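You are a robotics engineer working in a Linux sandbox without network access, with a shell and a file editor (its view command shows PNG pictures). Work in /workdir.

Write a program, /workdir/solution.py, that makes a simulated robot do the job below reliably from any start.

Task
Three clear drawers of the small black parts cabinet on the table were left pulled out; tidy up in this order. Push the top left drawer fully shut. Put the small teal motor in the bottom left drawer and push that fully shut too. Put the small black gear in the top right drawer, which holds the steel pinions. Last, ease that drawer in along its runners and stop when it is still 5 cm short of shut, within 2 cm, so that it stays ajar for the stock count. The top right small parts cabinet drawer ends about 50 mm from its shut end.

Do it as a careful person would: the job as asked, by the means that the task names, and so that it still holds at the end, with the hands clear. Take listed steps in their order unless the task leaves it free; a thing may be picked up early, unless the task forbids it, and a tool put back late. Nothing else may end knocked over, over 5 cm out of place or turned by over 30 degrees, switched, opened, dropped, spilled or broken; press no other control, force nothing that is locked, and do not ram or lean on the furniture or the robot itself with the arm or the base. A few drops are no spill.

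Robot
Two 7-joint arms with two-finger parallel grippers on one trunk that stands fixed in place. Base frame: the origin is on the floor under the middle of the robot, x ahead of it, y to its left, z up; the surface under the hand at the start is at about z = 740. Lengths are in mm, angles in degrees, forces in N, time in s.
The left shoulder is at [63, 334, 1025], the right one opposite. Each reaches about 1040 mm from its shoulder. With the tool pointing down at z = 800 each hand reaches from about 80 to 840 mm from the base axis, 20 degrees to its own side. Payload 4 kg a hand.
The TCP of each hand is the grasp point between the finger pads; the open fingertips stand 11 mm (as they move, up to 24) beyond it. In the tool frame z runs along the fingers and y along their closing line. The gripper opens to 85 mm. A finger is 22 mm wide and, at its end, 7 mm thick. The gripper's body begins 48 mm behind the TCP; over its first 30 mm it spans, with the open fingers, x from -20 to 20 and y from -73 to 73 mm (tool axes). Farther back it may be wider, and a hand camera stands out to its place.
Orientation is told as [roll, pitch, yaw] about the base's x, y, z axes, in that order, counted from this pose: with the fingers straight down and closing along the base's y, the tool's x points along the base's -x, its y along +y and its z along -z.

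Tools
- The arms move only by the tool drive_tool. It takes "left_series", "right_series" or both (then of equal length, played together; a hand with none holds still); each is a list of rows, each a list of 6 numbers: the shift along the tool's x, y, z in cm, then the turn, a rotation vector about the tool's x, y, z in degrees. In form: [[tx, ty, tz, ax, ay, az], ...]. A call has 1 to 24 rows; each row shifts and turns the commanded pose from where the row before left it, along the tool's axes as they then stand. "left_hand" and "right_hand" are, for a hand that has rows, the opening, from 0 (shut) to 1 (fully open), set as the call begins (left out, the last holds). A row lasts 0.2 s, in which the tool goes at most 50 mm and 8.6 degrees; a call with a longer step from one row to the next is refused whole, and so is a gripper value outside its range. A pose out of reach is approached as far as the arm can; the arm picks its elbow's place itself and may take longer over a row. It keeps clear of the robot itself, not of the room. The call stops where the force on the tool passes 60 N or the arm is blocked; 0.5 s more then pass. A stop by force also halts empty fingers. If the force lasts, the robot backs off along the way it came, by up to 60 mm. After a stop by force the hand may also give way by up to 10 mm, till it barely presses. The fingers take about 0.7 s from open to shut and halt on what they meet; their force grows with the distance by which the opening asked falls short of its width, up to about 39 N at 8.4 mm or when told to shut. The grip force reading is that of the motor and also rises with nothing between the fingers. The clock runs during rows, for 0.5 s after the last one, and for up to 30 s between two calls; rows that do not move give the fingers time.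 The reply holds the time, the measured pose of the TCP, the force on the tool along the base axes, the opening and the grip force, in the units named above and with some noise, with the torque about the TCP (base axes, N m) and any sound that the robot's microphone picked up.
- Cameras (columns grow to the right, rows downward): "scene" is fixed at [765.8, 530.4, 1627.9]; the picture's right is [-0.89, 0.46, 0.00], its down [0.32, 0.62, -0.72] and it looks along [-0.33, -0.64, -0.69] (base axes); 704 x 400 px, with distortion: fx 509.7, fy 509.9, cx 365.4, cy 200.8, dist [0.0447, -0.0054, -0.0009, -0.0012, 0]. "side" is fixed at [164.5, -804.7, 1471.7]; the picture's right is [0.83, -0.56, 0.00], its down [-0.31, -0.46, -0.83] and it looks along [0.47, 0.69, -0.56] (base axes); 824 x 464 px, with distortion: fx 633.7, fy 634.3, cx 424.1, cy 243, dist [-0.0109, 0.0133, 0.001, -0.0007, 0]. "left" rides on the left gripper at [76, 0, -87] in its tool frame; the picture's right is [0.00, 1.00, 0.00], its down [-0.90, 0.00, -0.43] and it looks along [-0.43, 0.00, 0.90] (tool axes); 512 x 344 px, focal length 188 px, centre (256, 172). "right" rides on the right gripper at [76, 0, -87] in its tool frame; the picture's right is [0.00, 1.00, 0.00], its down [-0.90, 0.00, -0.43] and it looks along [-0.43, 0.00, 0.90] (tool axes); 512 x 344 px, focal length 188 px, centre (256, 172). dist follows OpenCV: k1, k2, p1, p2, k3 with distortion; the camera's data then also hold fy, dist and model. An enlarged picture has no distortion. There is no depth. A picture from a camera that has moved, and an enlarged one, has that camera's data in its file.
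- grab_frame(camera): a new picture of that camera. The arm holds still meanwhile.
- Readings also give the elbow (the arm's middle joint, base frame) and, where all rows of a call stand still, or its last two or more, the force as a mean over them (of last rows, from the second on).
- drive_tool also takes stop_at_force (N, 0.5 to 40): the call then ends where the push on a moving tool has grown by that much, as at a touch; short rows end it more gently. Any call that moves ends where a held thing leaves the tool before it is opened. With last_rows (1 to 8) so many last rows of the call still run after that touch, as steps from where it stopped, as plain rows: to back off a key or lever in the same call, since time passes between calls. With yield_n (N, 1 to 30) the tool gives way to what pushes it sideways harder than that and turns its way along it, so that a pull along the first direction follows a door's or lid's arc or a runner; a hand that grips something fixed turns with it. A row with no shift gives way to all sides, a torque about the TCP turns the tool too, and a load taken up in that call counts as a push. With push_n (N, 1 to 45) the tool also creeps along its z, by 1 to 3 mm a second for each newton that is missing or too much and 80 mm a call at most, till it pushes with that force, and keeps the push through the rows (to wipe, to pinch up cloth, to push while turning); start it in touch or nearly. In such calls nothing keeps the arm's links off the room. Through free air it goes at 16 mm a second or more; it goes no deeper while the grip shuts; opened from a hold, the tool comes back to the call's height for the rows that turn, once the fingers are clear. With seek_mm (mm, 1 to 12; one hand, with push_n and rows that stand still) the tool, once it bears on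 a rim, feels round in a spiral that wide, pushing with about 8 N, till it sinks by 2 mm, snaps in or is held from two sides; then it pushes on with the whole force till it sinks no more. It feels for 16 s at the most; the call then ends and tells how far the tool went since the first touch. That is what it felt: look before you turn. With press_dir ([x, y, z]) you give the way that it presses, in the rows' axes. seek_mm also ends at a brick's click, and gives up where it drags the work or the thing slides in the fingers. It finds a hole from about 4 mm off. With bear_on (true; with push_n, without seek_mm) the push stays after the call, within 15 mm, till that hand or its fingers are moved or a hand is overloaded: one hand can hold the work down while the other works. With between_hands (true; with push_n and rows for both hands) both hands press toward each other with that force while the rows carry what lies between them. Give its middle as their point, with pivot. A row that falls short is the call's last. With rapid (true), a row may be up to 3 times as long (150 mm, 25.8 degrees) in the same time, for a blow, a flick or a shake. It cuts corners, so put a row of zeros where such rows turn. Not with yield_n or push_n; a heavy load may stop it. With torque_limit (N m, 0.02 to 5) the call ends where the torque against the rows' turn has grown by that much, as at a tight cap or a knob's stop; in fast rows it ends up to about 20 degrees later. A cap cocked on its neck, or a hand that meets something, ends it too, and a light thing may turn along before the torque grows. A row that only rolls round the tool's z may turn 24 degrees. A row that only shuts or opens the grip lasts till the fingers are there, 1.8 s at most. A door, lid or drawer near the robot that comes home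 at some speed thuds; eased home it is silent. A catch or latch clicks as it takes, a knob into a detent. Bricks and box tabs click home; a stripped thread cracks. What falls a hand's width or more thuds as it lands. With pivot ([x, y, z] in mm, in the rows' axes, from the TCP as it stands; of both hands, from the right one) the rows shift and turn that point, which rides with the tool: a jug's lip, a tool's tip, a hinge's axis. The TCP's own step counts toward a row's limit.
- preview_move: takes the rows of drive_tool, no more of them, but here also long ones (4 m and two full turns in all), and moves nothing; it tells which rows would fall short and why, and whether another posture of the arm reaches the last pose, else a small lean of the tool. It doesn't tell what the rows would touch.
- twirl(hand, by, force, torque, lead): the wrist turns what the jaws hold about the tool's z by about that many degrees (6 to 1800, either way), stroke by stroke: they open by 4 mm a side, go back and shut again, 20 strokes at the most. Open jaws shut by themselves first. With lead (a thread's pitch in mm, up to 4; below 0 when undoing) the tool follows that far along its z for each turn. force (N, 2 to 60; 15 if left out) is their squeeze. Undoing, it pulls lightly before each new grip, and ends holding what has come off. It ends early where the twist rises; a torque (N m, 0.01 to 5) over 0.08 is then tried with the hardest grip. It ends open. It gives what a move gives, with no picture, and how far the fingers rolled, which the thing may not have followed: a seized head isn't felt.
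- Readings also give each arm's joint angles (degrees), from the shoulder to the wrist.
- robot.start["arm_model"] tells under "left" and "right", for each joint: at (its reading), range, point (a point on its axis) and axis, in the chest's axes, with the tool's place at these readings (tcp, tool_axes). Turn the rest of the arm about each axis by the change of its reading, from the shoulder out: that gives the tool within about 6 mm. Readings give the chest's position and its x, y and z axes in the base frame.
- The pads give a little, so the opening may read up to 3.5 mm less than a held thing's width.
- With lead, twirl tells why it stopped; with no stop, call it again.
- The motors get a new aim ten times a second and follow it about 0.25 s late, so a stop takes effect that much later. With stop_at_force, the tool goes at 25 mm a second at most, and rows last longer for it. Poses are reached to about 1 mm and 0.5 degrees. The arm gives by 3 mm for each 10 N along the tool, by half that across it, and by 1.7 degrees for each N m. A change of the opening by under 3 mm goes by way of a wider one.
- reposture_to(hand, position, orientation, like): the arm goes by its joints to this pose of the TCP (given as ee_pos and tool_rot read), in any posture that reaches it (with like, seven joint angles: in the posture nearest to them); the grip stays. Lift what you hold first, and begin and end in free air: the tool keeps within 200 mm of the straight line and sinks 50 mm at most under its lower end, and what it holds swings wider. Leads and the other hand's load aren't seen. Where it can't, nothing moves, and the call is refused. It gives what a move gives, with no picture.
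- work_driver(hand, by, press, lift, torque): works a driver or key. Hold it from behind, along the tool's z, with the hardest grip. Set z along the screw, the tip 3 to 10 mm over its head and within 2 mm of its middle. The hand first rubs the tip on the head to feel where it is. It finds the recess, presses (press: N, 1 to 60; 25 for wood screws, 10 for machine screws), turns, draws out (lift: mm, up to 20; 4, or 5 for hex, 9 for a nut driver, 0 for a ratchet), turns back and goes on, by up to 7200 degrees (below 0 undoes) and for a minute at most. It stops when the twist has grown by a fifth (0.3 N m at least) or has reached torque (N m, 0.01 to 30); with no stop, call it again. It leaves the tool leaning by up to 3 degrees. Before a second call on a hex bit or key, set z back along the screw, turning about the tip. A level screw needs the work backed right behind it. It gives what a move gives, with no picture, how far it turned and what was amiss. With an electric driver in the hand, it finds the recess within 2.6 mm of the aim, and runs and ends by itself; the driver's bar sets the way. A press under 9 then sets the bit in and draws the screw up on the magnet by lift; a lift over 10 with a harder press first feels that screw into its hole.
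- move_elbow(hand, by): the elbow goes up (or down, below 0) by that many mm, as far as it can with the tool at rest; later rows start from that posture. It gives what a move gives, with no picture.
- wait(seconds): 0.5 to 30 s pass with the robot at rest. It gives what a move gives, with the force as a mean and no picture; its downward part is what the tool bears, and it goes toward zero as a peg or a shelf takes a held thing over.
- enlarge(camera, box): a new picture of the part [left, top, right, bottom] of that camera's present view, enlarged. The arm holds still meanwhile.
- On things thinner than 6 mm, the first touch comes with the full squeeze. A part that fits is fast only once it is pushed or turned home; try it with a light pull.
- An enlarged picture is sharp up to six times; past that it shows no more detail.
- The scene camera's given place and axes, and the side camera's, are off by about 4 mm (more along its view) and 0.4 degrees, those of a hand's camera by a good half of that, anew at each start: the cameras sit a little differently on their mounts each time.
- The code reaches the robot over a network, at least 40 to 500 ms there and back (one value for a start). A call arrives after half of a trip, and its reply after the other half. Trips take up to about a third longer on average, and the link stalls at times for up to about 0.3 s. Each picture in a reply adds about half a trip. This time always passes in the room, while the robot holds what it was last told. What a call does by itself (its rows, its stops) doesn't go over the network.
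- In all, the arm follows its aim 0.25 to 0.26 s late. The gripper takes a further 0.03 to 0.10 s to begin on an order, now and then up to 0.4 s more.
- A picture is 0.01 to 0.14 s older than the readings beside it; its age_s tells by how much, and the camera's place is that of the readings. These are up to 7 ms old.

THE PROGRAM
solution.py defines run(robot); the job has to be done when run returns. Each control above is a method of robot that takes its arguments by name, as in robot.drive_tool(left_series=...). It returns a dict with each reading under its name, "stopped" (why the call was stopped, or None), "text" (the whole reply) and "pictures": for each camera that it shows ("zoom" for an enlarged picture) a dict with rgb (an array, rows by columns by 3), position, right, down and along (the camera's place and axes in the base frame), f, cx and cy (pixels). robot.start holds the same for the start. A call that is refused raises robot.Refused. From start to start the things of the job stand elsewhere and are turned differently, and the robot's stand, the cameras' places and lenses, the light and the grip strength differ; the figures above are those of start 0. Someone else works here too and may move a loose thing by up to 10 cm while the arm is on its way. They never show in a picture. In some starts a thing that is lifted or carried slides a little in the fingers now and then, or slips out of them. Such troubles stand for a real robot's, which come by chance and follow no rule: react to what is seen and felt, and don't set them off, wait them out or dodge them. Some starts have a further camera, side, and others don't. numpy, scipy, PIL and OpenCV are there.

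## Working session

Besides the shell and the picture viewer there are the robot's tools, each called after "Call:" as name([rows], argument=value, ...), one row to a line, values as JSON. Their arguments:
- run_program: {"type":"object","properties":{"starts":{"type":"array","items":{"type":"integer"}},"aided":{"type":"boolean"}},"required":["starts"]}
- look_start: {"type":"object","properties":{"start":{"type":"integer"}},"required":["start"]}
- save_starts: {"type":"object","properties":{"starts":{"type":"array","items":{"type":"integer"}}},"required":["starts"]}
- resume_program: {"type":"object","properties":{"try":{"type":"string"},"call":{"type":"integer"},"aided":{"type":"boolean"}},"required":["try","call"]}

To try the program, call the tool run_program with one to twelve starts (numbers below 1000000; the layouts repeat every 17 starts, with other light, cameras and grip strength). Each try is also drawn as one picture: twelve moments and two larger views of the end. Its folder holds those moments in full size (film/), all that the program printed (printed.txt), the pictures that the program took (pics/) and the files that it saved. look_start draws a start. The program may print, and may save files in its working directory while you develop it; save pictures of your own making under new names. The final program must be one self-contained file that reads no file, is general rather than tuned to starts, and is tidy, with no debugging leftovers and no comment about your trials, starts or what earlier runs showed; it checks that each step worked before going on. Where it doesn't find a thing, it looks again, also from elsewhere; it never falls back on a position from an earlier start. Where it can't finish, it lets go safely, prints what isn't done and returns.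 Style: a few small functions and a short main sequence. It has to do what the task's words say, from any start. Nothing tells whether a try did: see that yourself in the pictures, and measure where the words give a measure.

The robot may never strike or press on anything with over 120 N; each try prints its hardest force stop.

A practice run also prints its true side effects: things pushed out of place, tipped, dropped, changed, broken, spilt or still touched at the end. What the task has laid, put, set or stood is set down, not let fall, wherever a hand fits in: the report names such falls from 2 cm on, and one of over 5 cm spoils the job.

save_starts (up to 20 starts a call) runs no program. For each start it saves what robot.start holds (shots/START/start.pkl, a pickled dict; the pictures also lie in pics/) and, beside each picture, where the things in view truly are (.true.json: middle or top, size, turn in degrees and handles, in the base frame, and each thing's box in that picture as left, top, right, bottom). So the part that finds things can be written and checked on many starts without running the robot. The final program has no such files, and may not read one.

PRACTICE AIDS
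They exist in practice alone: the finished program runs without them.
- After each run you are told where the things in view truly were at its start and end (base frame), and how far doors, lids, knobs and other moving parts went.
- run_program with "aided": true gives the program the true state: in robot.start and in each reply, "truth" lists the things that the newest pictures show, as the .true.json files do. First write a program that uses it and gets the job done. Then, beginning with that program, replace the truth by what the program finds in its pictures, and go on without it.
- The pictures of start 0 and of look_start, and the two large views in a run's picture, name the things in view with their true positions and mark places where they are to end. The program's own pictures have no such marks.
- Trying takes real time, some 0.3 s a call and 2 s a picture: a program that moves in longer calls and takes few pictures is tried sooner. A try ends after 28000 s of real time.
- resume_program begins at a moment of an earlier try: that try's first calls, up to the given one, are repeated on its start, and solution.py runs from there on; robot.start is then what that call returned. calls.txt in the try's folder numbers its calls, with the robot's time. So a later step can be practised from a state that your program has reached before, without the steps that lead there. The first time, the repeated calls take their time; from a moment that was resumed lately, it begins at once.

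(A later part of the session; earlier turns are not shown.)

```bash
cd /workdir; cat geo.py summ.py tile.py; ls runs/006_start5 runs/006_start5/pics; cat runs/006_start5/log.txt
```

```text
import json,cv2,numpy as np
def load(f):
    c=json.load(open(f.replace('.png','.json')))
    c={k:(np.array(v,float) if isinstance(v,list) else v) for k,v in c.items()}
    c['rgb']=cv2.imread(f)[:,:,::-1].copy(); return c
def proj(c,P):
    d=np.asarray(P,float)-c['position']; z=d@c['along']; x=d@c['right']/z; y=d@c['down']/z
    if 'dist' in c:
        k1,k2,p1,p2,k3=c['dist']; r=x*x+y*y; g=1+k1*r+k2*r*r+k3*r**3
        x,y=x*g+2*p1*x*y+p2*(r+2*x*x),y*g+p1*(r+2*y*y)+2*p2*x*y
    return np.stack([c['cx']+c['f']*x,c['cy']+c.get('fy',c['f'])*y],-1)
def ray(c,u,v):
    d=c['along']+c['right']*(u-c['cx'])/c['f']+c['down']*(v-c['cy'])/c['f']; return d/np.linalg.norm(d)
def tri(obs):
    A=np.zeros((3,3));b=np.zeros(3)
    for c,(u,v) in obs:
        d=ray(c,u,v);M=np.eye(3)-np.outer(d,d);A+=M;b+=M@c['position']
    P=np.linalg.solve(A,b); return P.round(1),[float(np.linalg.norm(proj(c,P)-uv).round(1)) for c,uv in obs]
def rect(c,o,eu,ev,ur,vr,s=6,grid=10):
    u=np.arange(ur[0],ur[1],1/s);v=np.arange(vr[1],vr[0],-1/s)
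    P=np.array(o,float)+u[None,:,None]*np.array(eu)+v[:,None,None]*np.array(ev)
    m=proj(c,P).astype(np.float32); im=cv2.remap(c['rgb'][:,:,::-1].copy(),m[...,0],m[...,1],cv2.INTER_CUBIC)
    im=(255*(im/255.)**0.7).astype(np.uint8)
    o=im.copy()
    for a in range(int(np.ceil(ur[0]/grid))*grid,int(ur[1]),grid):
        x=int((a-ur[0])*s); cv2.line(o,(x,0),(x,9999),(0,0,255),1)
        if a%(2*grid)==0: cv2.putText(im,str(a),(x+2,12),0,.4,(0,0,255));cv2.putText(o,str(a),(x+2,12),0,.4,(0,0,255))
    for a in range(int(np.ceil(vr[0]/grid))*grid,int(vr[1]),grid):
        y=int((vr[1]-a)*s); cv2.line(o,(0,y),(9999,y),(0,0,255),1); cv2.putText(im,str(a),(2,y-2),0,.4,(0,0,255));cv2.putText(o,str(a),(2,y-2),0,.4,(0,0,255))
    return cv2.addWeighted(im,.75,o,.25,0)
import json,pickle,glob,sys
def things(s):
    T={}
    for f in glob.glob(f'shots/{s}/pics/*.true.json'):
        for t in json.load(open(f))['things']:
            T.setdefault(t['name'],[])
            u={k:v for k,v in t.items() if k!='box'}
            if u not in T[t['name']]: T[t['name']].append(u)
    return T
if __name__=='__main__':
  for s in range(17):
    d=pickle.load(open(f'shots/{s}/start.pkl','rb'))
    print('==',s,d['left_ee_pos'],d['left_tool_rot'],d['right_ee_pos'],d['right_tool_rot'],d['chest position'],d['chest axes'][0],list(d['pictures']), d['pictures']['scene']['position'])
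    T=things(s)
    for n in sorted(T):
        for t in T[n]:
            if 'spacer' in n or 'inside' in n: continue
            print('   ',n[:22],t.get('centre'),t.get('size',''),t.get('yaw',''),t.get('axis',''),t.get('now',''),t.get('tilt',''))
import sys,cv2,numpy as np
# tile.py out cols width files...
out,nc,w=sys.argv[1],int(sys.argv[2]),int(sys.argv[3]); fs=sys.argv[4:]
ims=[]
for f in fs:
    im=cv2.imread(f); h=int(im.shape[0]*w/im.shape[1])
    im=cv2.resize(im,(w,h),interpolation=cv2.INTER_AREA if w<im.shape[1] else cv2.INTER_CUBIC)
    cv2.putText(im,'/'.join(f.split('/')[-3::2])[-28:],(3,14),0,0.45,(0,0,255),1); ims.append(im)
H=max(i.shape[0] for i in ims)
ims=[np.pad(i,((0,H-i.shape[0]),(0,0),(0,0))) for i in ims]
while len(ims)%nc: ims.append(ims[0]*0)
cv2.imwrite(out,np.vstack([np.hstack(ims[r:r+nc]) for r in range(0,len(ims),nc)]),[1,90])
runs/006_start5:
calls.txt
film
film.png
log.txt
pics
printed.txt
solution.py

runs/006_start5/pics:
000_left.json
000_left.png
000_right.json
000_right.png
000_scene.json
000_scene.png
000_side.json
000_side.png
005_left.json
005_left.png
006_right.json
006_right.png
007_scene.json
007_scene.png
010_left.json
010_left.png
012_zoom.json
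012_zoom.png
032_left.json
032_left.png
033_zoom.json
033_zoom.png
037_left.json
037_left.png
038_zoom.json
038_zoom.png
044_left.json
044_left.png
050_scene.json
050_scene.png
051_left.json
051_left.png
055_left.json
055_left.png
056_zoom.json
056_zoom.png
060_left.json
060_left.png
061_zoom.json
061_zoom.png
068_left.json
068_left.png
073_scene.json
073_scene.png
074_left.json
074_left.png
078_left.json
078_left.png
079_zoom.json
079_zoom.png
083_left.json
083_left.png
084_zoom.json
084_zoom.png
091_left.json
091_left.png
093_zoom.json
093_zoom.png
096_left.json
096_left.png
100_left.json
100_left.png
101_zoom.json
101_zoom.png
121_left.json
121_left.png
122_zoom.json
122_zoom.png
125_left.json
125_left.png
126_zoom.json
126_zoom.png
133_left.json
133_left.png
134_zoom.json
134_zoom.png
137_left.json
137_left.png
138_zoom.json
138_zoom.png
141_left.json
141_left.png
144_left.json
144_left.png
146_zoom.json
146_zoom.png
164_left.json
164_left.png
165_zoom.json
165_zoom.png
cab [830. 120. 740.] -0.0
  park left 8.9 None [ -1.   4.   8.  65.  -0. 112.   8.]
  park right 16.6 None [  1.   4.   9.  65.  -1. 112.   8.]
view left -1 35
  left t=23.0 tip [601.  178.5 981.3] err 2.0 0.4  [-0.1, 0.4, -0.9] 85.2 [ 10  16  -8 109  11  20  78] elbow z 1428.5 
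  left t=25.6 tip [ 597.9  178.8 1099.3] err 1.8 0.4  [0.6, 0.1, -0.6] 85.2 [  7   9 -12  94   6  43  83] elbow z 1440.1 
  park left 30.5 None [ -2.   4.   6.  65.  -0. 111.   8.]
push top left left 55 0
  grip 0 0.1 23.1
  left t=37.3 tip [718.7 188.9 939.4] err 1.3 0.5  [0.2, -0.4, -0.1] 0.1 [   8   33  -17  110  125   30 -135] elbow z 1378.0 
  left t=41.6 tip [801.6 189.5 940.7] err 1.5 0.2  [-0.5, -1.1, 0.8] 0.1 [  10   40  -10   95  116   21 -123] elbow z 1349.8 
  left t=44.8 tip [813.5 188.6 941.9] err 5.7 0.2 stopped in row 11 (left hand): touch [-0.4, 0.2, 1.0] 0.1 [  11   41   -8   92  114   19 -120] elbow z 1345.0 ['heard:click']
  left t=46.2 tip [788.1 190.2 940.4] err 1.3 0.3  [-0.4, -0.6, -1.0] 0.1 [   9   39  -12   98  120   23 -127] elbow z 1352.5 
  left t=48.6 tip [ 623.   190.3 1128.8] err 1.8 0.4  [-0.3, 1.6, -0.2] 0.1 [  6   6 -21 108  59  27 -70] elbow z 1445.3 
  grip 85 85.2 0.0
  park left 55.8 None [ -8.   4.  -1.  64.   0. 111.   7.]
put spare motor left 28
  left t=59.2 tip [361.  511.  868.9] err 3.4 0.2  [-0.8, 0.0, 0.3] 85.2 [-23  18  11 118  -5  45   6] elbow z 1423.8 
 grasp -68 20 [364.0, 512.0, 756.0] 53.0
  left t=63.4 tip [375.5 507.9 829.7] err 5.3 0.5  [-0.4, -0.5, -0.2] 64.5 [-68  26 -27 124 -17  29  96] elbow z 1403.0 
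  left t=65.8 tip [368.5 506.6 793.6] err 2.3 0.3  [-0.7, -0.1, 0.0] 64.5 [-68  32 -27 127 -16  23  98] elbow z 1383.8 
  left t=68.5 tip [371.3 507.3 755.8] err 2.1 0.3  [-0.2, -0.3, 1.1] 64.5 [-67  38 -26 128 -15  15  98] elbow z 1357.2 
  grip 0 38.3 28.5
  left t=71.8 tip [371.6 506.5 837.6] err 1.1 0.2  [-0.1, 0.1, -0.2] 0.0 [-70  25 -28 124 -16  31  95] elbow z 1405.8 
{'name': 'spare motor', 'centre': [360.0, 514.0, 756.0], 'size': [39.0, 62.0, 33.0], 'yaw': 55.0, 'tilt': 0, 'foot_top_z': [740.0, 773.0]}
LOST
  left t=73.5 tip [371.9 506.6 838.1] err 99.5 0.0 stopped in row 1 (left hand): the held thing left the tool; the commanded pose is now the measured one [-0.1, 0.4, 0.3] 0.0 [-70  25 -28 124 -16  31  95] elbow z 1405.8 
  grip 85 85.0 0.0
  park left 80.8 None [-12.   4.  -4.  64.   0. 112.   7.]
put spare motor left 28
  left t=85.3 tip [358.7 515.8 869.4] err 2.3 0.3  [-0.2, 0.3, -0.9] 85.0 [-22  18  12 117  -5  45   7] elbow z 1422.1 
 grasp -66 20 [360.0, 514.0, 756.0] 55.0
  left t=89.5 tip [368.9 508.4 828.5] err 2.3 0.3  [0.1, -0.3, -0.5] 64.5 [-71  26 -29 126 -16  28  94] elbow z 1402.4 
  left t=92.0 tip [366.3 507.9 792.2] err 1.5 0.3  [-0.4, 0.0, 0.3] 64.5 [-70  32 -28 128 -15  21  95] elbow z 1382.5 
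  left t=94.6 tip [367.2 510.7 758.4] err 1.6 0.4  [0.6, 0.8, 0.1] 64.5 [-69  38 -27 129 -14  14  96] elbow z 1360.7 
  grip 0 38.2 28.7
  left t=99.0 tip [366.5 508.6 837. ] err 1.0 0.1 stopped in row 4 (left hand): the held thing left the tool; the commanded pose is now the measured one [0.6, 0.2, 0.6] 0.0 [-72  25 -29 125 -15  30  93] elbow z 1410.2 
{'name': 'spare motor', 'centre': [356.0, 518.0, 756.0], 'size': [39.0, 62.0, 33.0], 'yaw': 60.0, 'tilt': 0, 'foot_top_z': [740.0, 773.0]}
LOST
  left t=101.0 tip [366.2 509.8 937.4] err 1.3 0.2  [0.0, -0.2, 0.1] 0.0 [-75  12 -30 116 -17  51  91] elbow z 1437.9 
  grip 85 85.2 0.1
  park left 108.2 None [-10.   4.  -3.  64.   0. 111.   7.]
put spare motor left 28
  left t=112.7 tip [354.6 518.9 872.1] err 2.7 0.3  [-0.8, 0.7, -0.3] 85.2 [-23  18  12 117  -5  46   6] elbow z 1425.6 
 grasp -62 20 [356.0, 518.0, 756.0] 60.0
  left t=117.0 tip [365.  513.5 826.6] err 2.1 0.5  [1.3, -0.2, 0.0] 64.3 [-68  25 -24 128 -22  26  96] elbow z 1407.6 
  left t=119.4 tip [363.8 514.6 792.7] err 0.9 0.3  [0.4, -0.5, -1.3] 64.3 [-69  31 -25 129 -22  19  98] elbow z 1388.2 
  left t=122.0 tip [361.5 513.3 758.1] err 1.8 0.3  [0.5, 0.9, 0.5] 64.3 [-70  37 -26 131 -22  12 100] elbow z 1361.8 
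  grip 0 38.2 29.1
  left t=125.7 tip [364.2 515.5 837. ] err 2.1 0.4  [-0.5, -0.1, -2.0] 38.2 [-68  23 -24 126 -20  29  94] elbow z 1413.6 
  left t=130.4 tip [779.7 167.7 851.8] err 3.7 0.5  [0.2, 2.7, -1.5] 37.3 [ 17  48  12  74 -24  32  24] elbow z 1304.6 
{'name': 'spare motor', 'centre': [775.0, 169.0, 841.0], 'size': [39.0, 62.0, 33.0], 'yaw': 72.0, 'tilt': 8, 'foot_top_z': [820.0, 861.0]}
  left t=133.2 tip [780.8 170.4 806.6] err 0.9 0.4  [0.2, -0.3, -1.2] 37.3 [ 17  52  11  75 -24  28  25] elbow z 1284.1 
  left t=137.0 tip [781.4 171.7 782.9] err 11.7 0.1 stopped in row 14 (left hand): touch [0.4, -0.3, -0.9] 37.3 [ 16  54   9  75 -25  25  26] elbow z 1272.3 
 before release {'name': 'spare motor', 'centre': [776.0, 173.0, 772.0], 'size': [39.0, 62.0, 33.0], 'yaw': 72.0, 'tilt': 7, 'foot_top_z': [752.0, 792.0]}
  grip 45.2 45.5 0.1
  left t=140.7 tip [781.2 170.5 851.3] err 0.5 0.1  [-0.3, -0.1, 0.7] 45.5 [ 17  48  12  73 -23  33  23] elbow z 1304.3 
 after {'name': 'spare motor', 'centre': [776.0, 173.0, 768.0], 'size': [39.0, 62.0, 33.0], 'yaw': 72.0, 'tilt': 0, 'foot_top_z': [752.0, 785.0]}
  left t=144.9 tip [ 617.9  224.2 1129.3] err 2.0 0.1  [0.3, 0.1, 0.4] 45.5 [ 20  14  16  79 -11  61  16] elbow z 1432.8 
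  grip 85 85.2 0.0
  park left 150.0 None [ -1.   4.   8.  65.  -1. 111.   8.]
push bottom left left 55 0
  grip 0 0.0 23.6
  left t=157.5 tip [689.  177.3 787.3] err 1.1 0.3  [-0.5, -0.1, 0.6] 0.0 [   8   54  -21  117  146   54 -156] elbow z 1273.1 
  left t=163.0 tip [803.7 177.4 785.6] err 1.1 0.3  [-0.5, 0.3, 0.3] 0.0 [   8   58  -16   96  142   37 -146] elbow z 1244.7 
  left t=166.1 tip [813.8 177.8 787.6] err 5.4 0.1 stopped in row 11 (left hand): touch [-0.1, -0.6, 1.0] 0.0 [   8   59  -16   94  141   35 -144] elbow z 1246.4 ['heard:click']
  left t=167.3 tip [787.5 176.6 785.4] err 1.3 0.3  [-0.6, 0.7, 0.0] 0.0 [   7   58  -18   99  143   40 -146] elbow z 1251.9 
  left t=170.7 tip [ 623.5  174.2 1130.4] err 2.9 0.2  [-0.3, 0.2, 0.6] 0.0 [  0   7 -30 106  63  30 -75] elbow z 1440.4 
  grip 85 85.3 0.0
  park left 177.7 None [-13.   4.  -6.  64.   1. 111.   7.]
put small spur gear left 24
  left t=181.2 tip [351.5 211.7 871.1] err 2.2 0.2  [0.2, 0.3, 0.3] 85.3 [  6  15 -19 122   7  44  -7] elbow z 1430.6 
 grasp 0 16 [353.0, 213.0, 746.0] -42.0
  left t=184.3 tip [362.4 209.1 816.8] err 1.6 0.4  [0.2, 0.7, -0.5] 64.3 [ 14  17  -8 142  18   5 -17] elbow z 1428.8 
  left t=186.7 tip [361.7 210.4 780.7] err 1.7 0.2  [-0.3, 0.3, 0.2] 64.3 [ 23  24   3 145  19  -5 -17] elbow z 1410.1 
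  left t=191.5 tip [360.4 211.4 747.4] err 1.8 0.4  [0.2, 0.3, 0.8] 64.3 [-22  55 -66 145 -74 -51  76] elbow z 1269.2 
  grip 0 39.6 28.6
  left t=194.7 tip [360.9 210.  827.8] err 0.8 0.2  [-0.8, 0.5, 0.5] 39.6 [ -33   40  -80  140 -101  -44   98] elbow z 1350.4 
  left t=198.9 tip [ 715.4   49.8 1002.6] err 2.7 0.4  [0.0, -0.5, -0.6] 38.9 [   3   53  -66   56 -116  -76  120] elbow z 1283.5 
  left t=201.7 tip [ 788.2   51.2 1005.9] err 2.3 0.2  [0.3, -0.3, 0.8] 38.9 [  11   61  -64   31 -114  -82  134] elbow z 1233.7 
{'name': 'small spur gear', 'centre': [781.0, 51.0, 1004.0], 'size': [40.0, 39.0, 13.0], 'yaw': -16.0, 'tilt': 9, 'foot_top_z': [994.0, 1015.0]}
  left t=204.7 tip [807.   51.5 948. ] err 1.4 0.1  [-0.5, -0.3, -0.4] 38.9 [  10   65  -63   34 -113  -76  133] elbow z 1206.3 
  left t=208.2 tip [812.6  52.9 929. ] err 16.1 0.1 stopped in row 13 (left hand): touch [-0.7, -0.2, 1.1] 38.9 [   9   67  -63   34 -113  -75  132] elbow z 1200.0 
 before release {'name': 'small spur gear', 'centre': [806.0, 52.0, 927.0], 'size': [40.0, 39.0, 13.0], 'yaw': -16.0, 'tilt': 9, 'foot_top_z': [917.0, 938.0]}
  grip 46.6 47.1 0.0
  left t=212.1 tip [ 786.5   50.6 1004.6] err 1.0 0.1  [-0.1, -0.8, -2.0] 47.1 [  11   61  -65   32 -114  -82  134] elbow z 1235.7 
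 after {'name': 'small spur gear', 'centre': [807.0, 50.0, 918.0], 'size': [40.0, 39.0, 13.0], 'yaw': -18.0, 'tilt': 18, 'foot_top_z': [905.0, 932.0]}
  left t=215.8 tip [ 619.    81.1 1129.9] err 0.2 0.4  [-0.5, 0.0, 0.6] 47.1 [  -4   39  -74   61 -125  -86  119] elbow z 1358.5 
  grip 85 85.1 0.1
  park left 228.2 None [ -8.   4.  -1.  65.   0. 111.   7.]
push top right left 55 0
  grip 0 0.0 20.9
  left t=234.5 tip [693.2  62.4 939.1] err 1.5 0.3  [-0.1, 0.4, 0.0] 0.0 [  45   36   13  104  105   23 -134] elbow z 1362.2 
  left t=237.8 tip [753.1  60.9 943.3] err 3.5 0.3  [0.0, 0.4, 0.3] 0.0 [  41   40   14   94   93   18 -120] elbow z 1347.6 
  left t=240.1 tip [762.9  63.7 940. ] err 0.8 0.4  [0.0, 0.4, -0.1] 0.0 [  41   41   14   92   91   18 -117] elbow z 1340.9 
  left t=241.4 tip [737.9  62.7 940.7] err 0.4 0.5  [-0.6, 0.7, 0.6] 0.0 [  42   39   14   97   98   19 -125] elbow z 1350.0 
  left t=243.6 tip [ 625.3   61.2 1127.9] err 3.6 0.2  [-0.4, -0.5, 0.8] 0.0 [ 43  14   0  97  60  40 -81] elbow z 1431.2 
  grip 85 85.1 0.1
  park left 250.8 None [  0.   4.   8.  65.  -1. 111.   8.]
view left -1 35
  left t=255.6 tip [599.4 178.9 979.4] err 0.7 0.4  [-0.4, -0.4, -0.3] 85.1 [ 10  16  -7 109  10  21  79] elbow z 1430.5 
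  left t=258.2 tip [ 597.5  179.  1102.9] err 3.7 0.1  [1.1, 0.4, -0.4] 85.1 [  7   9 -11  94   5  43  84] elbow z 1440.5 
  park left 263.1 None [ -2.   4.   7.  65.  -1. 112.   8.]
```

```bash
cd /workdir; cut -c1-190 runs/006_start8/log.txt; for s in 1 9 11 12; do echo == $s; grep -E "^(cab|view|push|put| grasp|LOST|MOVED|NO| after| before)|heard" runs/006_start$s/log.txt | cut -c1-200; done
```

```text
cab [ 741.97918472 -501.58935778  740.        ] -45.0
  park left 7.3 None [ -0.   4.   8.  65.  -1. 111.   8.]
  park right 15.7 None [ -7.   4.   0.  64.  -0. 111.   8.]
view right 1 35
  right t=19.5 tip [ 535.8 -379.   981.3] err 2.6 0.3  [0.3, 0.1, -0.5] 84.9 [  3   9  -7 117  45  34  16] elbow z 1440.4 
  right t=21.1 tip [ 537.1 -380.9 1096.7] err 3.4 0.1  [0.6, -0.2, -0.2] 84.9 [  0   2  -9 102  28  51  37] elbow z 1441.2 
  park right 24.9 None [ -7.   4.  -0.  64.   0. 111.   7.]
push top left right 55 0
  grip 0 0.1 31.6
  right t=30.4 tip [ 712.9 -373.3  938.2] err 2.7 0.2  [-0.5, 0.2, 0.2] 0.1 [  38   42   32   98   61   31 -113] elbow z 1337.6 
  right t=34.6 tip [ 770.4 -435.6  941.9] err 2.7 0.2  [-0.6, 0.2, -0.4] 0.1 [  26   45   28   88   58   28 -103] elbow z 1320.6 
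  right t=37.5 tip [ 779.2 -441.6  941.6] err 5.2 0.4 stopped in row 11 (right hand): touch [-0.2, 0.3, 0.1] 0.1 [  25   45   28   86   57   29 -101] elbow z 1321.0 ['heard:click']
  right t=38.5 tip [ 761.2 -423.6  940.6] err 0.5 0.2  [-0.4, 0.2, 0.9] 0.1 [  28   44   30   90   58   28 -105] elbow z 1324.2 
  right t=40.7 tip [ 646.1 -309.2 1128.4] err 3.6 0.3  [0.0, -0.1, -0.4] 0.1 [ 45  21  24  88  50  60 -91] elbow z 1413.7 
  grip 85 85.3 0.0
  park right 48.0 None [ -2.   4.   6.  65.  -0. 112.   8.]
put spare motor right 28
  right t=51.3 tip [477.   -2.8 868.6] err 1.9 0.4  [-0.1, -1.0, -0.8] 85.3 [ 28  39 -17  81  12  61  -9] elbow z 1352.3 
 grasp 57 20 [476.0, -2.0, 756.0] -174.0
  right t=54.1 tip [474.6   6.7 828.5] err 1.0 0.4  [1.1, -0.5, 0.7] 64.5 [  2  45 -43  96  17  39  51] elbow z 1322.1 
  right t=55.5 tip [473.9   6.9 792.8] err 1.4 0.2  [-0.5, -0.2, -0.6] 64.5 [  3  48 -40  97  19  34  51] elbow z 1305.6 
  right t=57.9 tip [476.2   6.5 757.7] err 1.0 0.2  [0.6, 0.0, 1.0] 64.5 [  4  52 -38  98  21  30  51] elbow z 1286.6 
  grip 0 37.9 38.7
  right t=61.2 tip [475.    5.8 837.5] err 0.6 0.4  [0.5, 1.0, -1.8] 37.9 [  2  45 -43  95  17  41  51] elbow z 1330.8 
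  right t=63.7 tip [ 558.4 -104.9  843.3] err 375.1 95.1 stopped in row 10 (right hand): the held thing left the tool; the commanded pose is now the measured one [0.0, 0.8, 1.3] 0.0 [ 19  31
{'name': 'spare motor', 'centre': [514.0, -54.0, 756.0], 'size': [39.0, 62.0, 33.0], 'yaw': 156.0, 'tilt': 0, 'foot_top_z': [740.0, 773.0]}
LOST
  right t=65.1 tip [ 559.  -105.   942.1] err 1.3 0.1  [-0.8, 0.1, -0.6] 0.0 [ 16  22 -10 101   6  35   3] elbow z 1414.0 
  grip 85 85.0 0.0
  park right 71.3 None [ -4.   4.   3.  65.  -0. 111.   8.]
put spare motor right 28
  right t=75.0 tip [513.3 -52.9 868.2] err 2.2 0.4  [0.2, 0.8, -0.4] 85.0 [ 23  39 -14  81  10  61  -7] elbow z 1352.2 
 grasp 34 20 [514.0, -54.0, 756.0] 156.0
  right t=77.3 tip [519.  -47.2 828.6] err 2.0 0.0  [0.3, 0.1, -0.3] 64.3 [  3  39 -31 102  13  28  30] elbow z 1356.1 
  right t=78.8 tip [516.9 -45.7 793.1] err 0.9 0.1  [0.6, -0.8, -0.1] 64.3 [  5  42 -29 104  14  23  29] elbow z 1339.2 
  right t=81.2 tip [517.6 -46.9 758.4] err 0.8 0.1  [0.0, 0.2, -0.5] 64.3 [  6  46 -26 105  16  18  29] elbow z 1321.5 
  grip 0 37.9 39.0
  right t=83.9 tip [516.9 -46.2 836.8] err 1.1 0.0  [-0.5, -0.3, -2.5] 37.9 [  3  38 -32 102  12  29  30] elbow z 1358.9 
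  right t=85.8 tip [ 565.1 -113.5  841.9] err 364.4 90.9 stopped in row 7 (right hand): the held thing left the tool; the commanded pose is now the measured one [-0.4, 0.2, -0.1] 0.2 [ 19  3
{'name': 'spare motor', 'centre': [523.0, -62.0, 756.0], 'size': [39.0, 62.0, 33.0], 'yaw': 150.0, 'tilt': 0, 'foot_top_z': [740.0, 773.0]}
LOST
  right t=87.2 tip [ 563.2 -115.1  941.9] err 2.5 0.1  [0.0, -0.6, -0.3] 0.2 [ 16  22 -10 100   6  36   0] elbow z 1416.0 
  grip 85 85.6 0.0
  park right 93.4 None [ -5.   4.   3.  65.  -0. 111.   8.]
put spare motor right 28
  right t=96.8 tip [521.7 -61.3 868. ] err 2.5 0.2  [1.0, 0.0, 1.5] 85.6 [ 22  39 -13  80   9  61  -6] elbow z 1351.5 
 grasp 29 20 [523.0, -62.0, 756.0] 150.0
  right t=98.9 tip [527.1 -53.3 830. ] err 2.7 0.4  [-0.1, -0.2, -0.5] 64.4 [  5  37 -28 103  12  26  25] elbow z 1359.4 
  right t=100.3 tip [526.3 -55.4 792.2] err 1.2 0.3  [-0.6, -0.2, -0.3] 64.4 [  6  41 -26 105  13  21  25] elbow z 1340.0 
  right t=102.7 tip [528.2 -54.8 758.1] err 1.1 0.3  [-0.3, 0.3, 0.8] 64.4 [  7  45 -24 105  15  16  24] elbow z 1323.2 
  grip 0 38.2 38.2
  right t=105.8 tip [526.1 -53.3 838.6] err 2.0 0.3  [1.0, -0.6, -2.1] 38.2 [  4  37 -29 102  12  28  25] elbow z 1366.0 
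  right t=110.8 tip [ 742.4 -433.7  853.5] err 3.8 0.4  [0.5, 0.4, -1.7] 37.8 [ 20  55  38  65  -7  52 -60] elbow z 1261.1 
{'name': 'spare motor', 'centre': [739.0, -427.0, 848.0], 'size': [39.0, 62.0, 33.0], 'yaw': 27.0, 'tilt': 9, 'foot_top_z': [827.0, 869.0]}
  right t=112.6 tip [ 743.2 -429.8  806. ] err 1.3 0.4  [-0.5, 0.3, -1.1] 37.8 [ 21  59  37  68  -7  47 -62] elbow z 1235.4 
  right t=116.5 tip [ 744.1 -432.1  778.6] err 7.5 0.3 stopped in row 17 (right hand): touch [-0.9, 0.3, -1.3] 37.8 [ 20  61  36  68  -8  45 -62] elbow z 1223.8 
 before release {'name': 'spare motor', 'centre': [740.0, -425.0, 773.0], 'size': [39.0, 62.0, 33.0], 'yaw': 27.0, 'tilt': 8, 'foot_top_z': [752.0, 793.0]}
  grip 45.2 46.1 0.5
  right t=119.3 tip [ 744.  -430.   850.6] err 1.2 0.4  [-0.4, -0.3, 0.5] 46.1 [ 20  56  38  65  -6  52 -60] elbow z 1258.4 
 after {'name': 'spare motor', 'centre': [740.0, -426.0, 768.0], 'size': [39.0, 62.0, 33.0], 'yaw': 27.0, 'tilt': 0, 'foot_top_z': [752.0, 785.0]}
  right t=122.5 tip [ 665.4 -282.3 1128.4] err 3.3 0.5  [0.3, 0.4, -1.6] 45.8 [ 34  40  42  41  -1  94 -65] elbow z 1343.3 
  grip 85 85.2 0.1
  park right 128.1 None [ -3.   4.   5.  65.  -0. 111.   8.]
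push bottom left right 55 0
  grip 0 0.0 31.5
  right t=134.2 tip [ 680.6 -365.7  784.6] err 4.8 0.5  [-0.5, -0.2, -0.3] 0.0 [  44   60   38  105   83   20 -154] elbow z 1228.5 
  right t=139.4 tip [ 765.9 -442.1  785.6] err 2.9 0.2  [0.3, 1.4, -0.3] 0.0 [  30   63   36   92   81   16 -142] elbow z 1212.5 
  right t=142.4 tip [ 772.8 -449.4  788.3] err 4.8 0.3 stopped in row 10 (right hand): touch [-0.5, 0.7, 0.3] 0.0 [  29   63   36   91   81   16 -141] elbow z 1210.4 ['heard:click']
  right t=143.4 tip [ 752.5 -432.7  785.6] err 1.4 0.4  [0.6, 0.2, 0.5] 0.0 [  33   64   39   94   84   15 -147] elbow z 1209.6 
  right t=146.2 tip [ 634.3 -315.  1130.6] err 1.8 0.4  [0.6, 0.3, -0.4] 0.0 [ 44  19  22  90  52  60 -92] elbow z 1422.3 
  grip 85 85.3 0.1
  park right 153.7 None [ -2.   4.   5.  64.  -0. 112.   8.]
put small spur gear right 24
  right t=157.5 tip [ 576.5 -105.5  870.8] err 1.0 0.5  [0.1, 0.5, -0.1] 85.3 [ 18  42 -10  74   7  64  -4] elbow z 1337.9 
 grasp 0 16 [577.0, -106.0, 746.0] -177.0
  right t=159.9 tip [ 585.8 -101.9  816.5] err 1.3 0.1  [-0.3, 0.7, -0.4] 63.9 [ 12  39 -17  96  22  31 -18] elbow z 1352.2 
  right t=161.6 tip [ 584.2 -103.1  782.7] err 1.1 0.1  [-0.7, 0.1, 0.7] 63.9 [ 14  42 -15  98  23  26 -19] elbow z 1339.8 
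  right t=164.1 tip [ 586.3 -102.3  747.8] err 1.6 0.1  [0.6, -0.5, 0.1] 63.9 [ 15  46 -12  99  24  22 -20] elbow z 1317.5 
  grip 0 39.6 38.7
  right t=166.7 tip [ 584.4 -102.6  827.9] err 1.0 0.1  [0.6, 0.6, 0.1] 39.6 [ 12  38 -18  96  21  33 -16] elbow z 1356.3 
  right t=170.3 tip [ 612.1 -471.2 1000.4] err 4.3 0.3  [-0.7, 0.5, 0.2] 39.6 [  1  25   7  84  18  56 -40] elbow z 1403.8 
  right t=171.8 tip [ 663.2 -519.1 1004.2] err 0.4 0.3  [0.4, -0.4, 0.5] 39.0 [ -5  32   7  71  15  60 -33] elbow z 1382.5 
{'name': 'small spur gear', 'centre': [655.0, -513.0, 1002.0], 'size': [40.0, 39.0, 13.0], 'yaw': 119.0, 'tilt': 10, 'foot_top_z': [991.0, 1012.0]}
  right t=173.9 tip [ 676.9 -532.9  950. ] err 0.9 0.3  [0.0, 0.3, 0.0] 39.0 [ -6  37   8  74  15  53 -34] elbow z 1361.9 
  right t=177.6 tip [ 682.8 -539.6  928. ] err 14.3 0.4 stopped in row 15 (right hand): touch [0.5, -0.9, 0.4] 39.0 [ -6  39   8  74  15  51 -35] elbow z 1353.9 
 before release {'name': 'small spur gear', 'centre': [675.0, -533.0, 926.0], 'size': [40.0, 39.0, 13.0], 'yaw': 119.0, 'tilt': 10, 'foot_top_z': [915.0, 936.0]}
  grip 46.6 46.8 0.0
  right t=180.6 tip [ 661.2 -521.2 1004.4] err 2.4 0.3  [0.8, 0.3, 0.8] 46.8 [ -5  32   8  72  14  60 -33] elbow z 1381.2 
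 after {'name': 'small spur gear', 'centre': [674.0, -534.0, 913.0], 'size': [40.0, 39.0, 13.0], 'yaw': 116.0, 'tilt': 0, 'foot_top_z': [906.0, 919.0]}
  right t=183.2 tip [ 564.8 -380.1 1128.5] err 1.6 0.1  [0.1, -0.4, -0.1] 46.8 [ 13  16   8  73  19  79 -46] elbow z 1431.0 
  grip 85 85.0 0.1
  park right 187.8 None [ -1.   4.   7.  64.  -0. 112.   8.]
push top right right 55 0
  grip 0 0.1 29.0
  right t=193.4 tip [ 602.3 -441.   938.8] err 2.1 0.4  [0.5, -0.2, -0.6] 0.1 [   8   28   -7  121   96   48 -141] elbow z 1399.3 
  right t=196.6 tip [ 647.9 -489.5  943.1] err 3.4 0.3  [0.3, 0.3, 0.1] 0.1 [   2   30   -4  113   98   42 -134] elbow z 1387.1 
  right t=198.4 tip [ 654.6 -493.6  940.6] err 1.0 0.2  [0.8, 0.7, 0.9] 0.1 [   1   31   -4  113  100   41 -134] elbow z 1386.3 
  right t=199.4 tip [ 635.  -476.8  940.7] err 1.7 0.2  [0.3, 0.5, -1.3] 0.1 [   3   30   -5  116   99   43 -137] elbow z 1393.6 
  right t=201.5 tip [ 554.8 -394.6 1129.4] err 1.2 0.2  [0.0, -0.5, 0.7] 0.1 [ 11   6 -13 107  63  61 -99] elbow z 1442.7 
  grip 85 85.1 0.1
  park right 209.2 None [-11.   4.  -4.  64.   1. 111.   7.]
view right 1 35
  right t=212.6 tip [ 536.  -377.8  979.5] err 2.8 0.2  [-1.3, -0.1, 0.1] 85.1 [  3   9  -6 118  44  33  16] elbow z 1440.0 
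  right t=214.3 tip [ 538.3 -380.9 1100.6] err 1.3 0.4  [0.6, -0.3, 0.2] 85.1 [  0   2  -8 101  27  52  39] elbow z 1444.3 
  park right 218.1 None [ -7.   4.   0.  65.  -0. 111.   8.]
== 1
cab [930. -80. 740.] -0.0
view right 1 35
push top left right 55 0
  right t=39.3 tip [912.9  -9.8 941. ] err 6.3 0.1 stopped in row 10 (right hand): touch [-1.4, 0.1, 0.8] 0.0 [ 28  60  -2  49  55  31 -67] elbow z 1233.1 ['heard:click']
put spare motor left 34
 grasp 12 26 [460.0, 239.0, 756.0] 89.0
 before release {'name': 'spare motor', 'centre': [873.0, -27.0, 778.0], 'size': [39.0, 62.0, 33.0], 'yaw': 72.0, 'tilt': 8, 'foot_top_z': [758.0, 799.0]}
 after {'name': 'spare motor', 'centre': [876.0, -27.0, 768.0], 'size': [39.0, 62.0, 33.0], 'yaw': 70.0, 'tilt': 0, 'foot_top_z': [752.0, 785.0]}
push bottom left right 55 0
  right t=97.5 tip [912.6 -23.  786.2] err 6.4 0.1 stopped in row 11 (right hand): touch [-1.0, 0.2, -0.3] 0.1 [ 32  72  11  54  69  18 -94] elbow z 1159.0 ['heard:click']
put small spur gear right 34
 grasp 0 26 [578.0, 51.0, 746.0] -109.0
 before release {'name': 'small spur gear', 'centre': [906.0, -149.0, 927.0], 'size': [40.0, 39.0, 13.0], 'yaw': -141.0, 'tilt': 12, 'foot_top_z': [917.0, 937.0]}
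 after {'name': 'small spur gear', 'centre': [904.0, -149.0, 913.0], 'size': [40.0, 39.0, 13.0], 'yaw': -143.0, 'tilt': 0, 'foot_top_z': [906.0, 919.0]}
push top right right 55 0
view right 1 35
== 9
cab [ 930. -480.  740.] -0.0
view right 1 35
push top left right 55 0
  right t=40.9 tip [ 912.6 -411.6  941. ] err 6.4 0.4 stopped in row 11 (right hand): touch [0.0, 1.2, 0.0] 0.0 [-13  50  -9  72 -28   4  37] elbow z 1293.4 ['heard:click']
put spare motor right 28
 grasp 4 20 [504.0, -241.0, 756.0] -74.0
 before release {'name': 'spare motor', 'centre': [874.0, -430.0, 772.0], 'size': [39.0, 62.0, 33.0], 'yaw': -108.0, 'tilt': 8, 'foot_top_z': [752.0, 793.0]}
 after {'name': 'spare motor', 'centre': [876.0, -428.0, 768.0], 'size': [39.0, 62.0, 33.0], 'yaw': -110.0, 'tilt': 0, 'foot_top_z': [752.0, 785.0]}
push bottom left right 55 0
  right t=98.8 tip [ 913.1 -423.4  786.8] err 6.0 0.1 stopped in row 12 (right hand): touch [-1.1, 0.6, 0.1] 0.0 [-24  68 -30  74 -28 -14  56] elbow z 1183.5 ['heard:click']
put small spur gear right 34
 grasp 0 26 [448.0, -361.0, 746.0] -68.0
 before release {'name': 'small spur gear', 'centre': [908.0, -549.0, 926.0], 'size': [40.0, 39.0, 13.0], 'yaw': -59.0, 'tilt': 12, 'foot_top_z': [915.0, 937.0]}
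 after {'name': 'small spur gear', 'centre': [904.0, -549.0, 913.0], 'size': [40.0, 39.0, 13.0], 'yaw': -59.0, 'tilt': 0, 'foot_top_z': [906.0, 919.0]}
push top right right 55 0
view right 1 35
== 11
cab [780. -30. 740.] -0.0
view right 1 35
push top left left 55 0
  left t=38.2 tip [763.   39.  941.1] err 6.1 0.2 stopped in row 11 (left hand): touch [-0.6, -0.7, 0.7] 0.1 [  40   42   10   89   87   22 -113] elbow z 1337.1 ['heard:click']
put spare motor left 28
 grasp -20 20 [429.0, 281.0, 756.0] 62.0
 before release {'name': 'spare motor', 'centre': [723.0, 23.0, 776.0], 'size': [39.0, 62.0, 33.0], 'yaw': 72.0, 'tilt': 8, 'foot_top_z': [755.0, 796.0]}
 after {'name': 'spare motor', 'centre': [725.0, 21.0, 768.0], 'size': [39.0, 62.0, 33.0], 'yaw': 69.0, 'tilt': 0, 'foot_top_z': [752.0, 785.0]}
push bottom left left 55 0
  left t=94.6 tip [762.4  25.9 785.8] err 6.7 0.1 stopped in row 11 (left hand): touch [-0.3, 0.2, 0.3] 0.0 [  29   60  -10   89  120   39 -140] elbow z 1238.0 ['heard:click']
put small spur gear right 24
 grasp 0 16 [352.0, 48.0, 746.0] 161.0
 before release {'name': 'small spur gear', 'centre': [756.0, -100.0, 926.0], 'size': [40.0, 39.0, 13.0], 'yaw': 112.0, 'tilt': 10, 'foot_top_z': [916.0, 937.0]}
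 after {'name': 'small spur gear', 'centre': [755.0, -101.0, 913.0], 'size': [40.0, 39.0, 13.0], 'yaw': 109.0, 'tilt': 0, 'foot_top_z': [906.0, 919.0]}
push top right right 55 0
view right 1 35
== 12
cab [930.  20. 740.] -0.0
view left -1 35
push top left left 55 0
  left t=43.2 tip [912.7  89.2 940.9] err 6.3 0.3 stopped in row 10 (left hand): touch [-0.6, 0.8, -0.5] 0.4 [ 24  55   4  61  53  20 -68] elbow z 1265.5 ['heard:click']
put spare motor left 28
 grasp -38 20 [455.0, 145.0, 756.0] -154.0
 before release {'name': 'spare motor', 'centre': [874.0, 74.0, 773.0], 'size': [39.0, 62.0, 33.0], 'yaw': -108.0, 'tilt': 8, 'foot_top_z': [752.0, 794.0]}
 after {'name': 'spare motor', 'centre': [875.0, 74.0, 768.0], 'size': [39.0, 62.0, 33.0], 'yaw': -108.0, 'tilt': 0, 'foot_top_z': [752.0, 785.0]}
push bottom left left 55 0
  left t=110.8 tip [913.2  76.8 786.6] err 5.8 0.2 stopped in row 10 (left hand): touch [-0.2, 0.0, -0.2] 0.1 [  33   70   22   62   76    7 -108] elbow z 1166.1 ['heard:click']
put small spur gear left 45
 grasp 0 37 [557.0, 259.0, 746.0] 88.0
 before release {'name': 'small spur gear', 'centre': [902.0, -51.0, 932.0], 'size': [40.0, 39.0, 13.0], 'yaw': 106.0, 'tilt': 13, 'foot_top_z': [921.0, 944.0]}
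 after {'name': 'small spur gear', 'centre': [901.0, -53.0, 913.0], 'size': [40.0, 39.0, 13.0], 'yaw': 106.0, 'tilt': 0, 'foot_top_z': [906.0, 919.0]}
push top right right 55 0
view left -1 35
```

```bash
cd /workdir; python tile.py v/a.jpg 3 512 runs/006_start5/pics/{010_left,012_zoom,165_zoom}.png $(ls runs/006_start8/pics/*zoom.png | head -1) $(ls runs/006_start9/pics/*zoom.png | head -1) $(ls runs/006_start1/pics/*zoom.png | head -1) $(ls runs/006_start11/pics/*zoom.png | head -1) $(ls runs/006_start12/pics/*zoom.png | head -1) $(ls runs/006_start12/pics/*zoom.png | tail -1)
```

```text
(no output)
```

View /workdir/v/a.jpg

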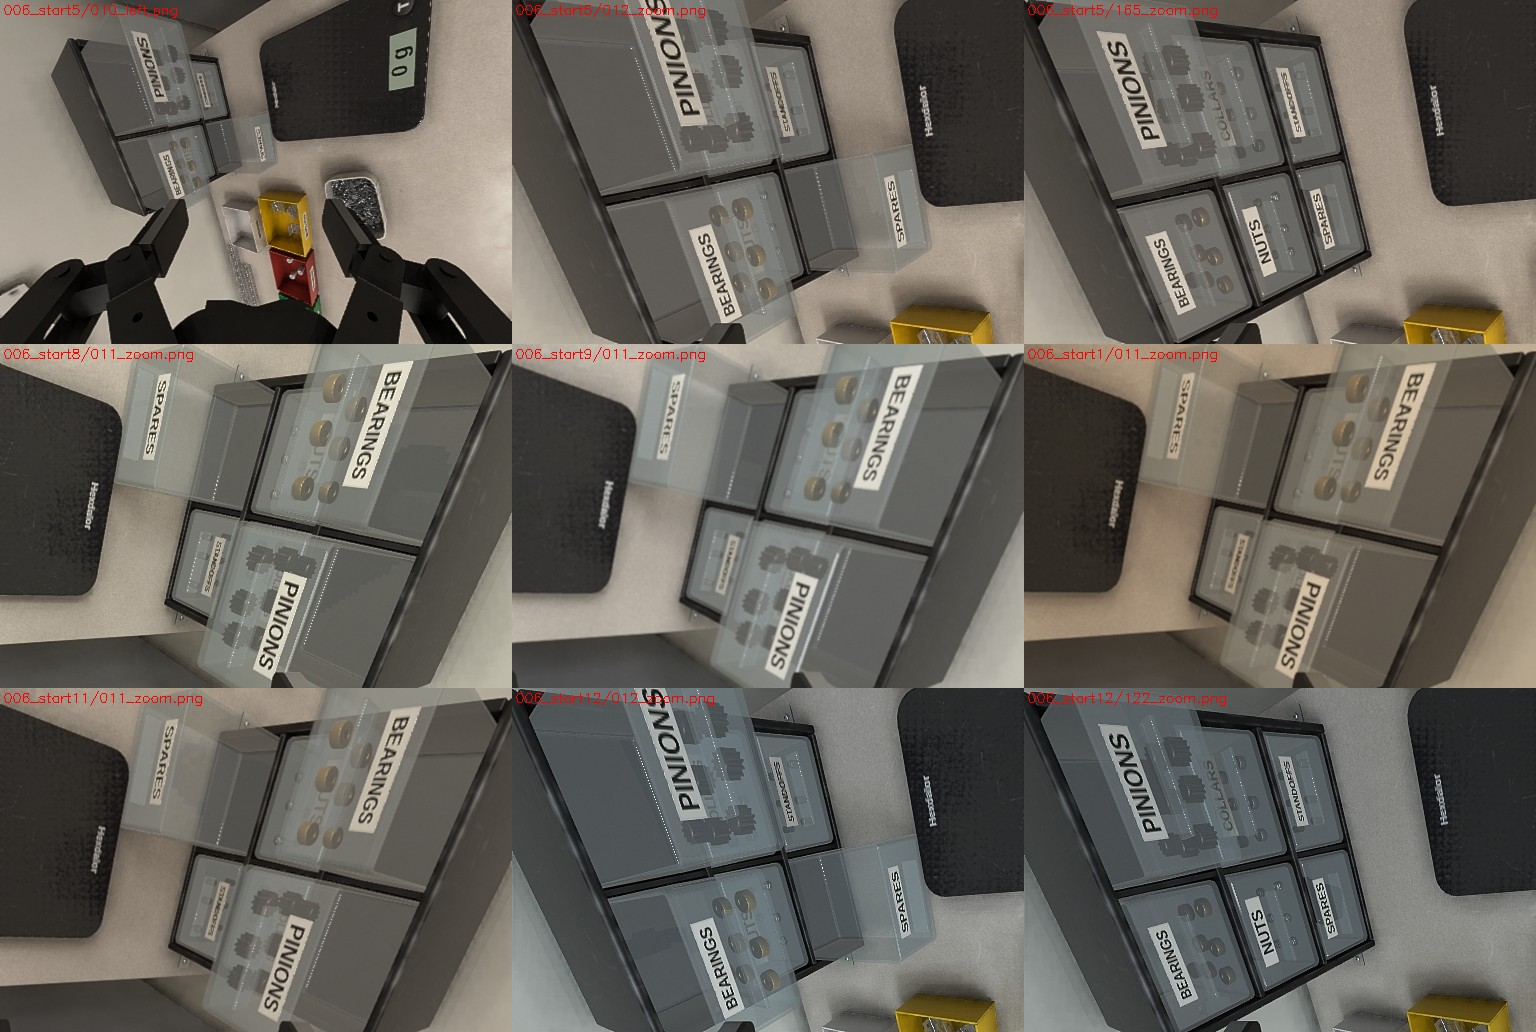

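```bash
cd /workdir; p=runs/006_start5/pics; python tile.py v/a.jpg 4 400 $p/{078_left,079_zoom,083_left,084_zoom,091_left,093_zoom,096_left,101_zoom,121_left,122_zoom,125_left,126_zoom,133_left,134_zoom,137_left,138_zoom,141_left,144_left,146_zoom,005_left}.png
```

```text
(no output)
```

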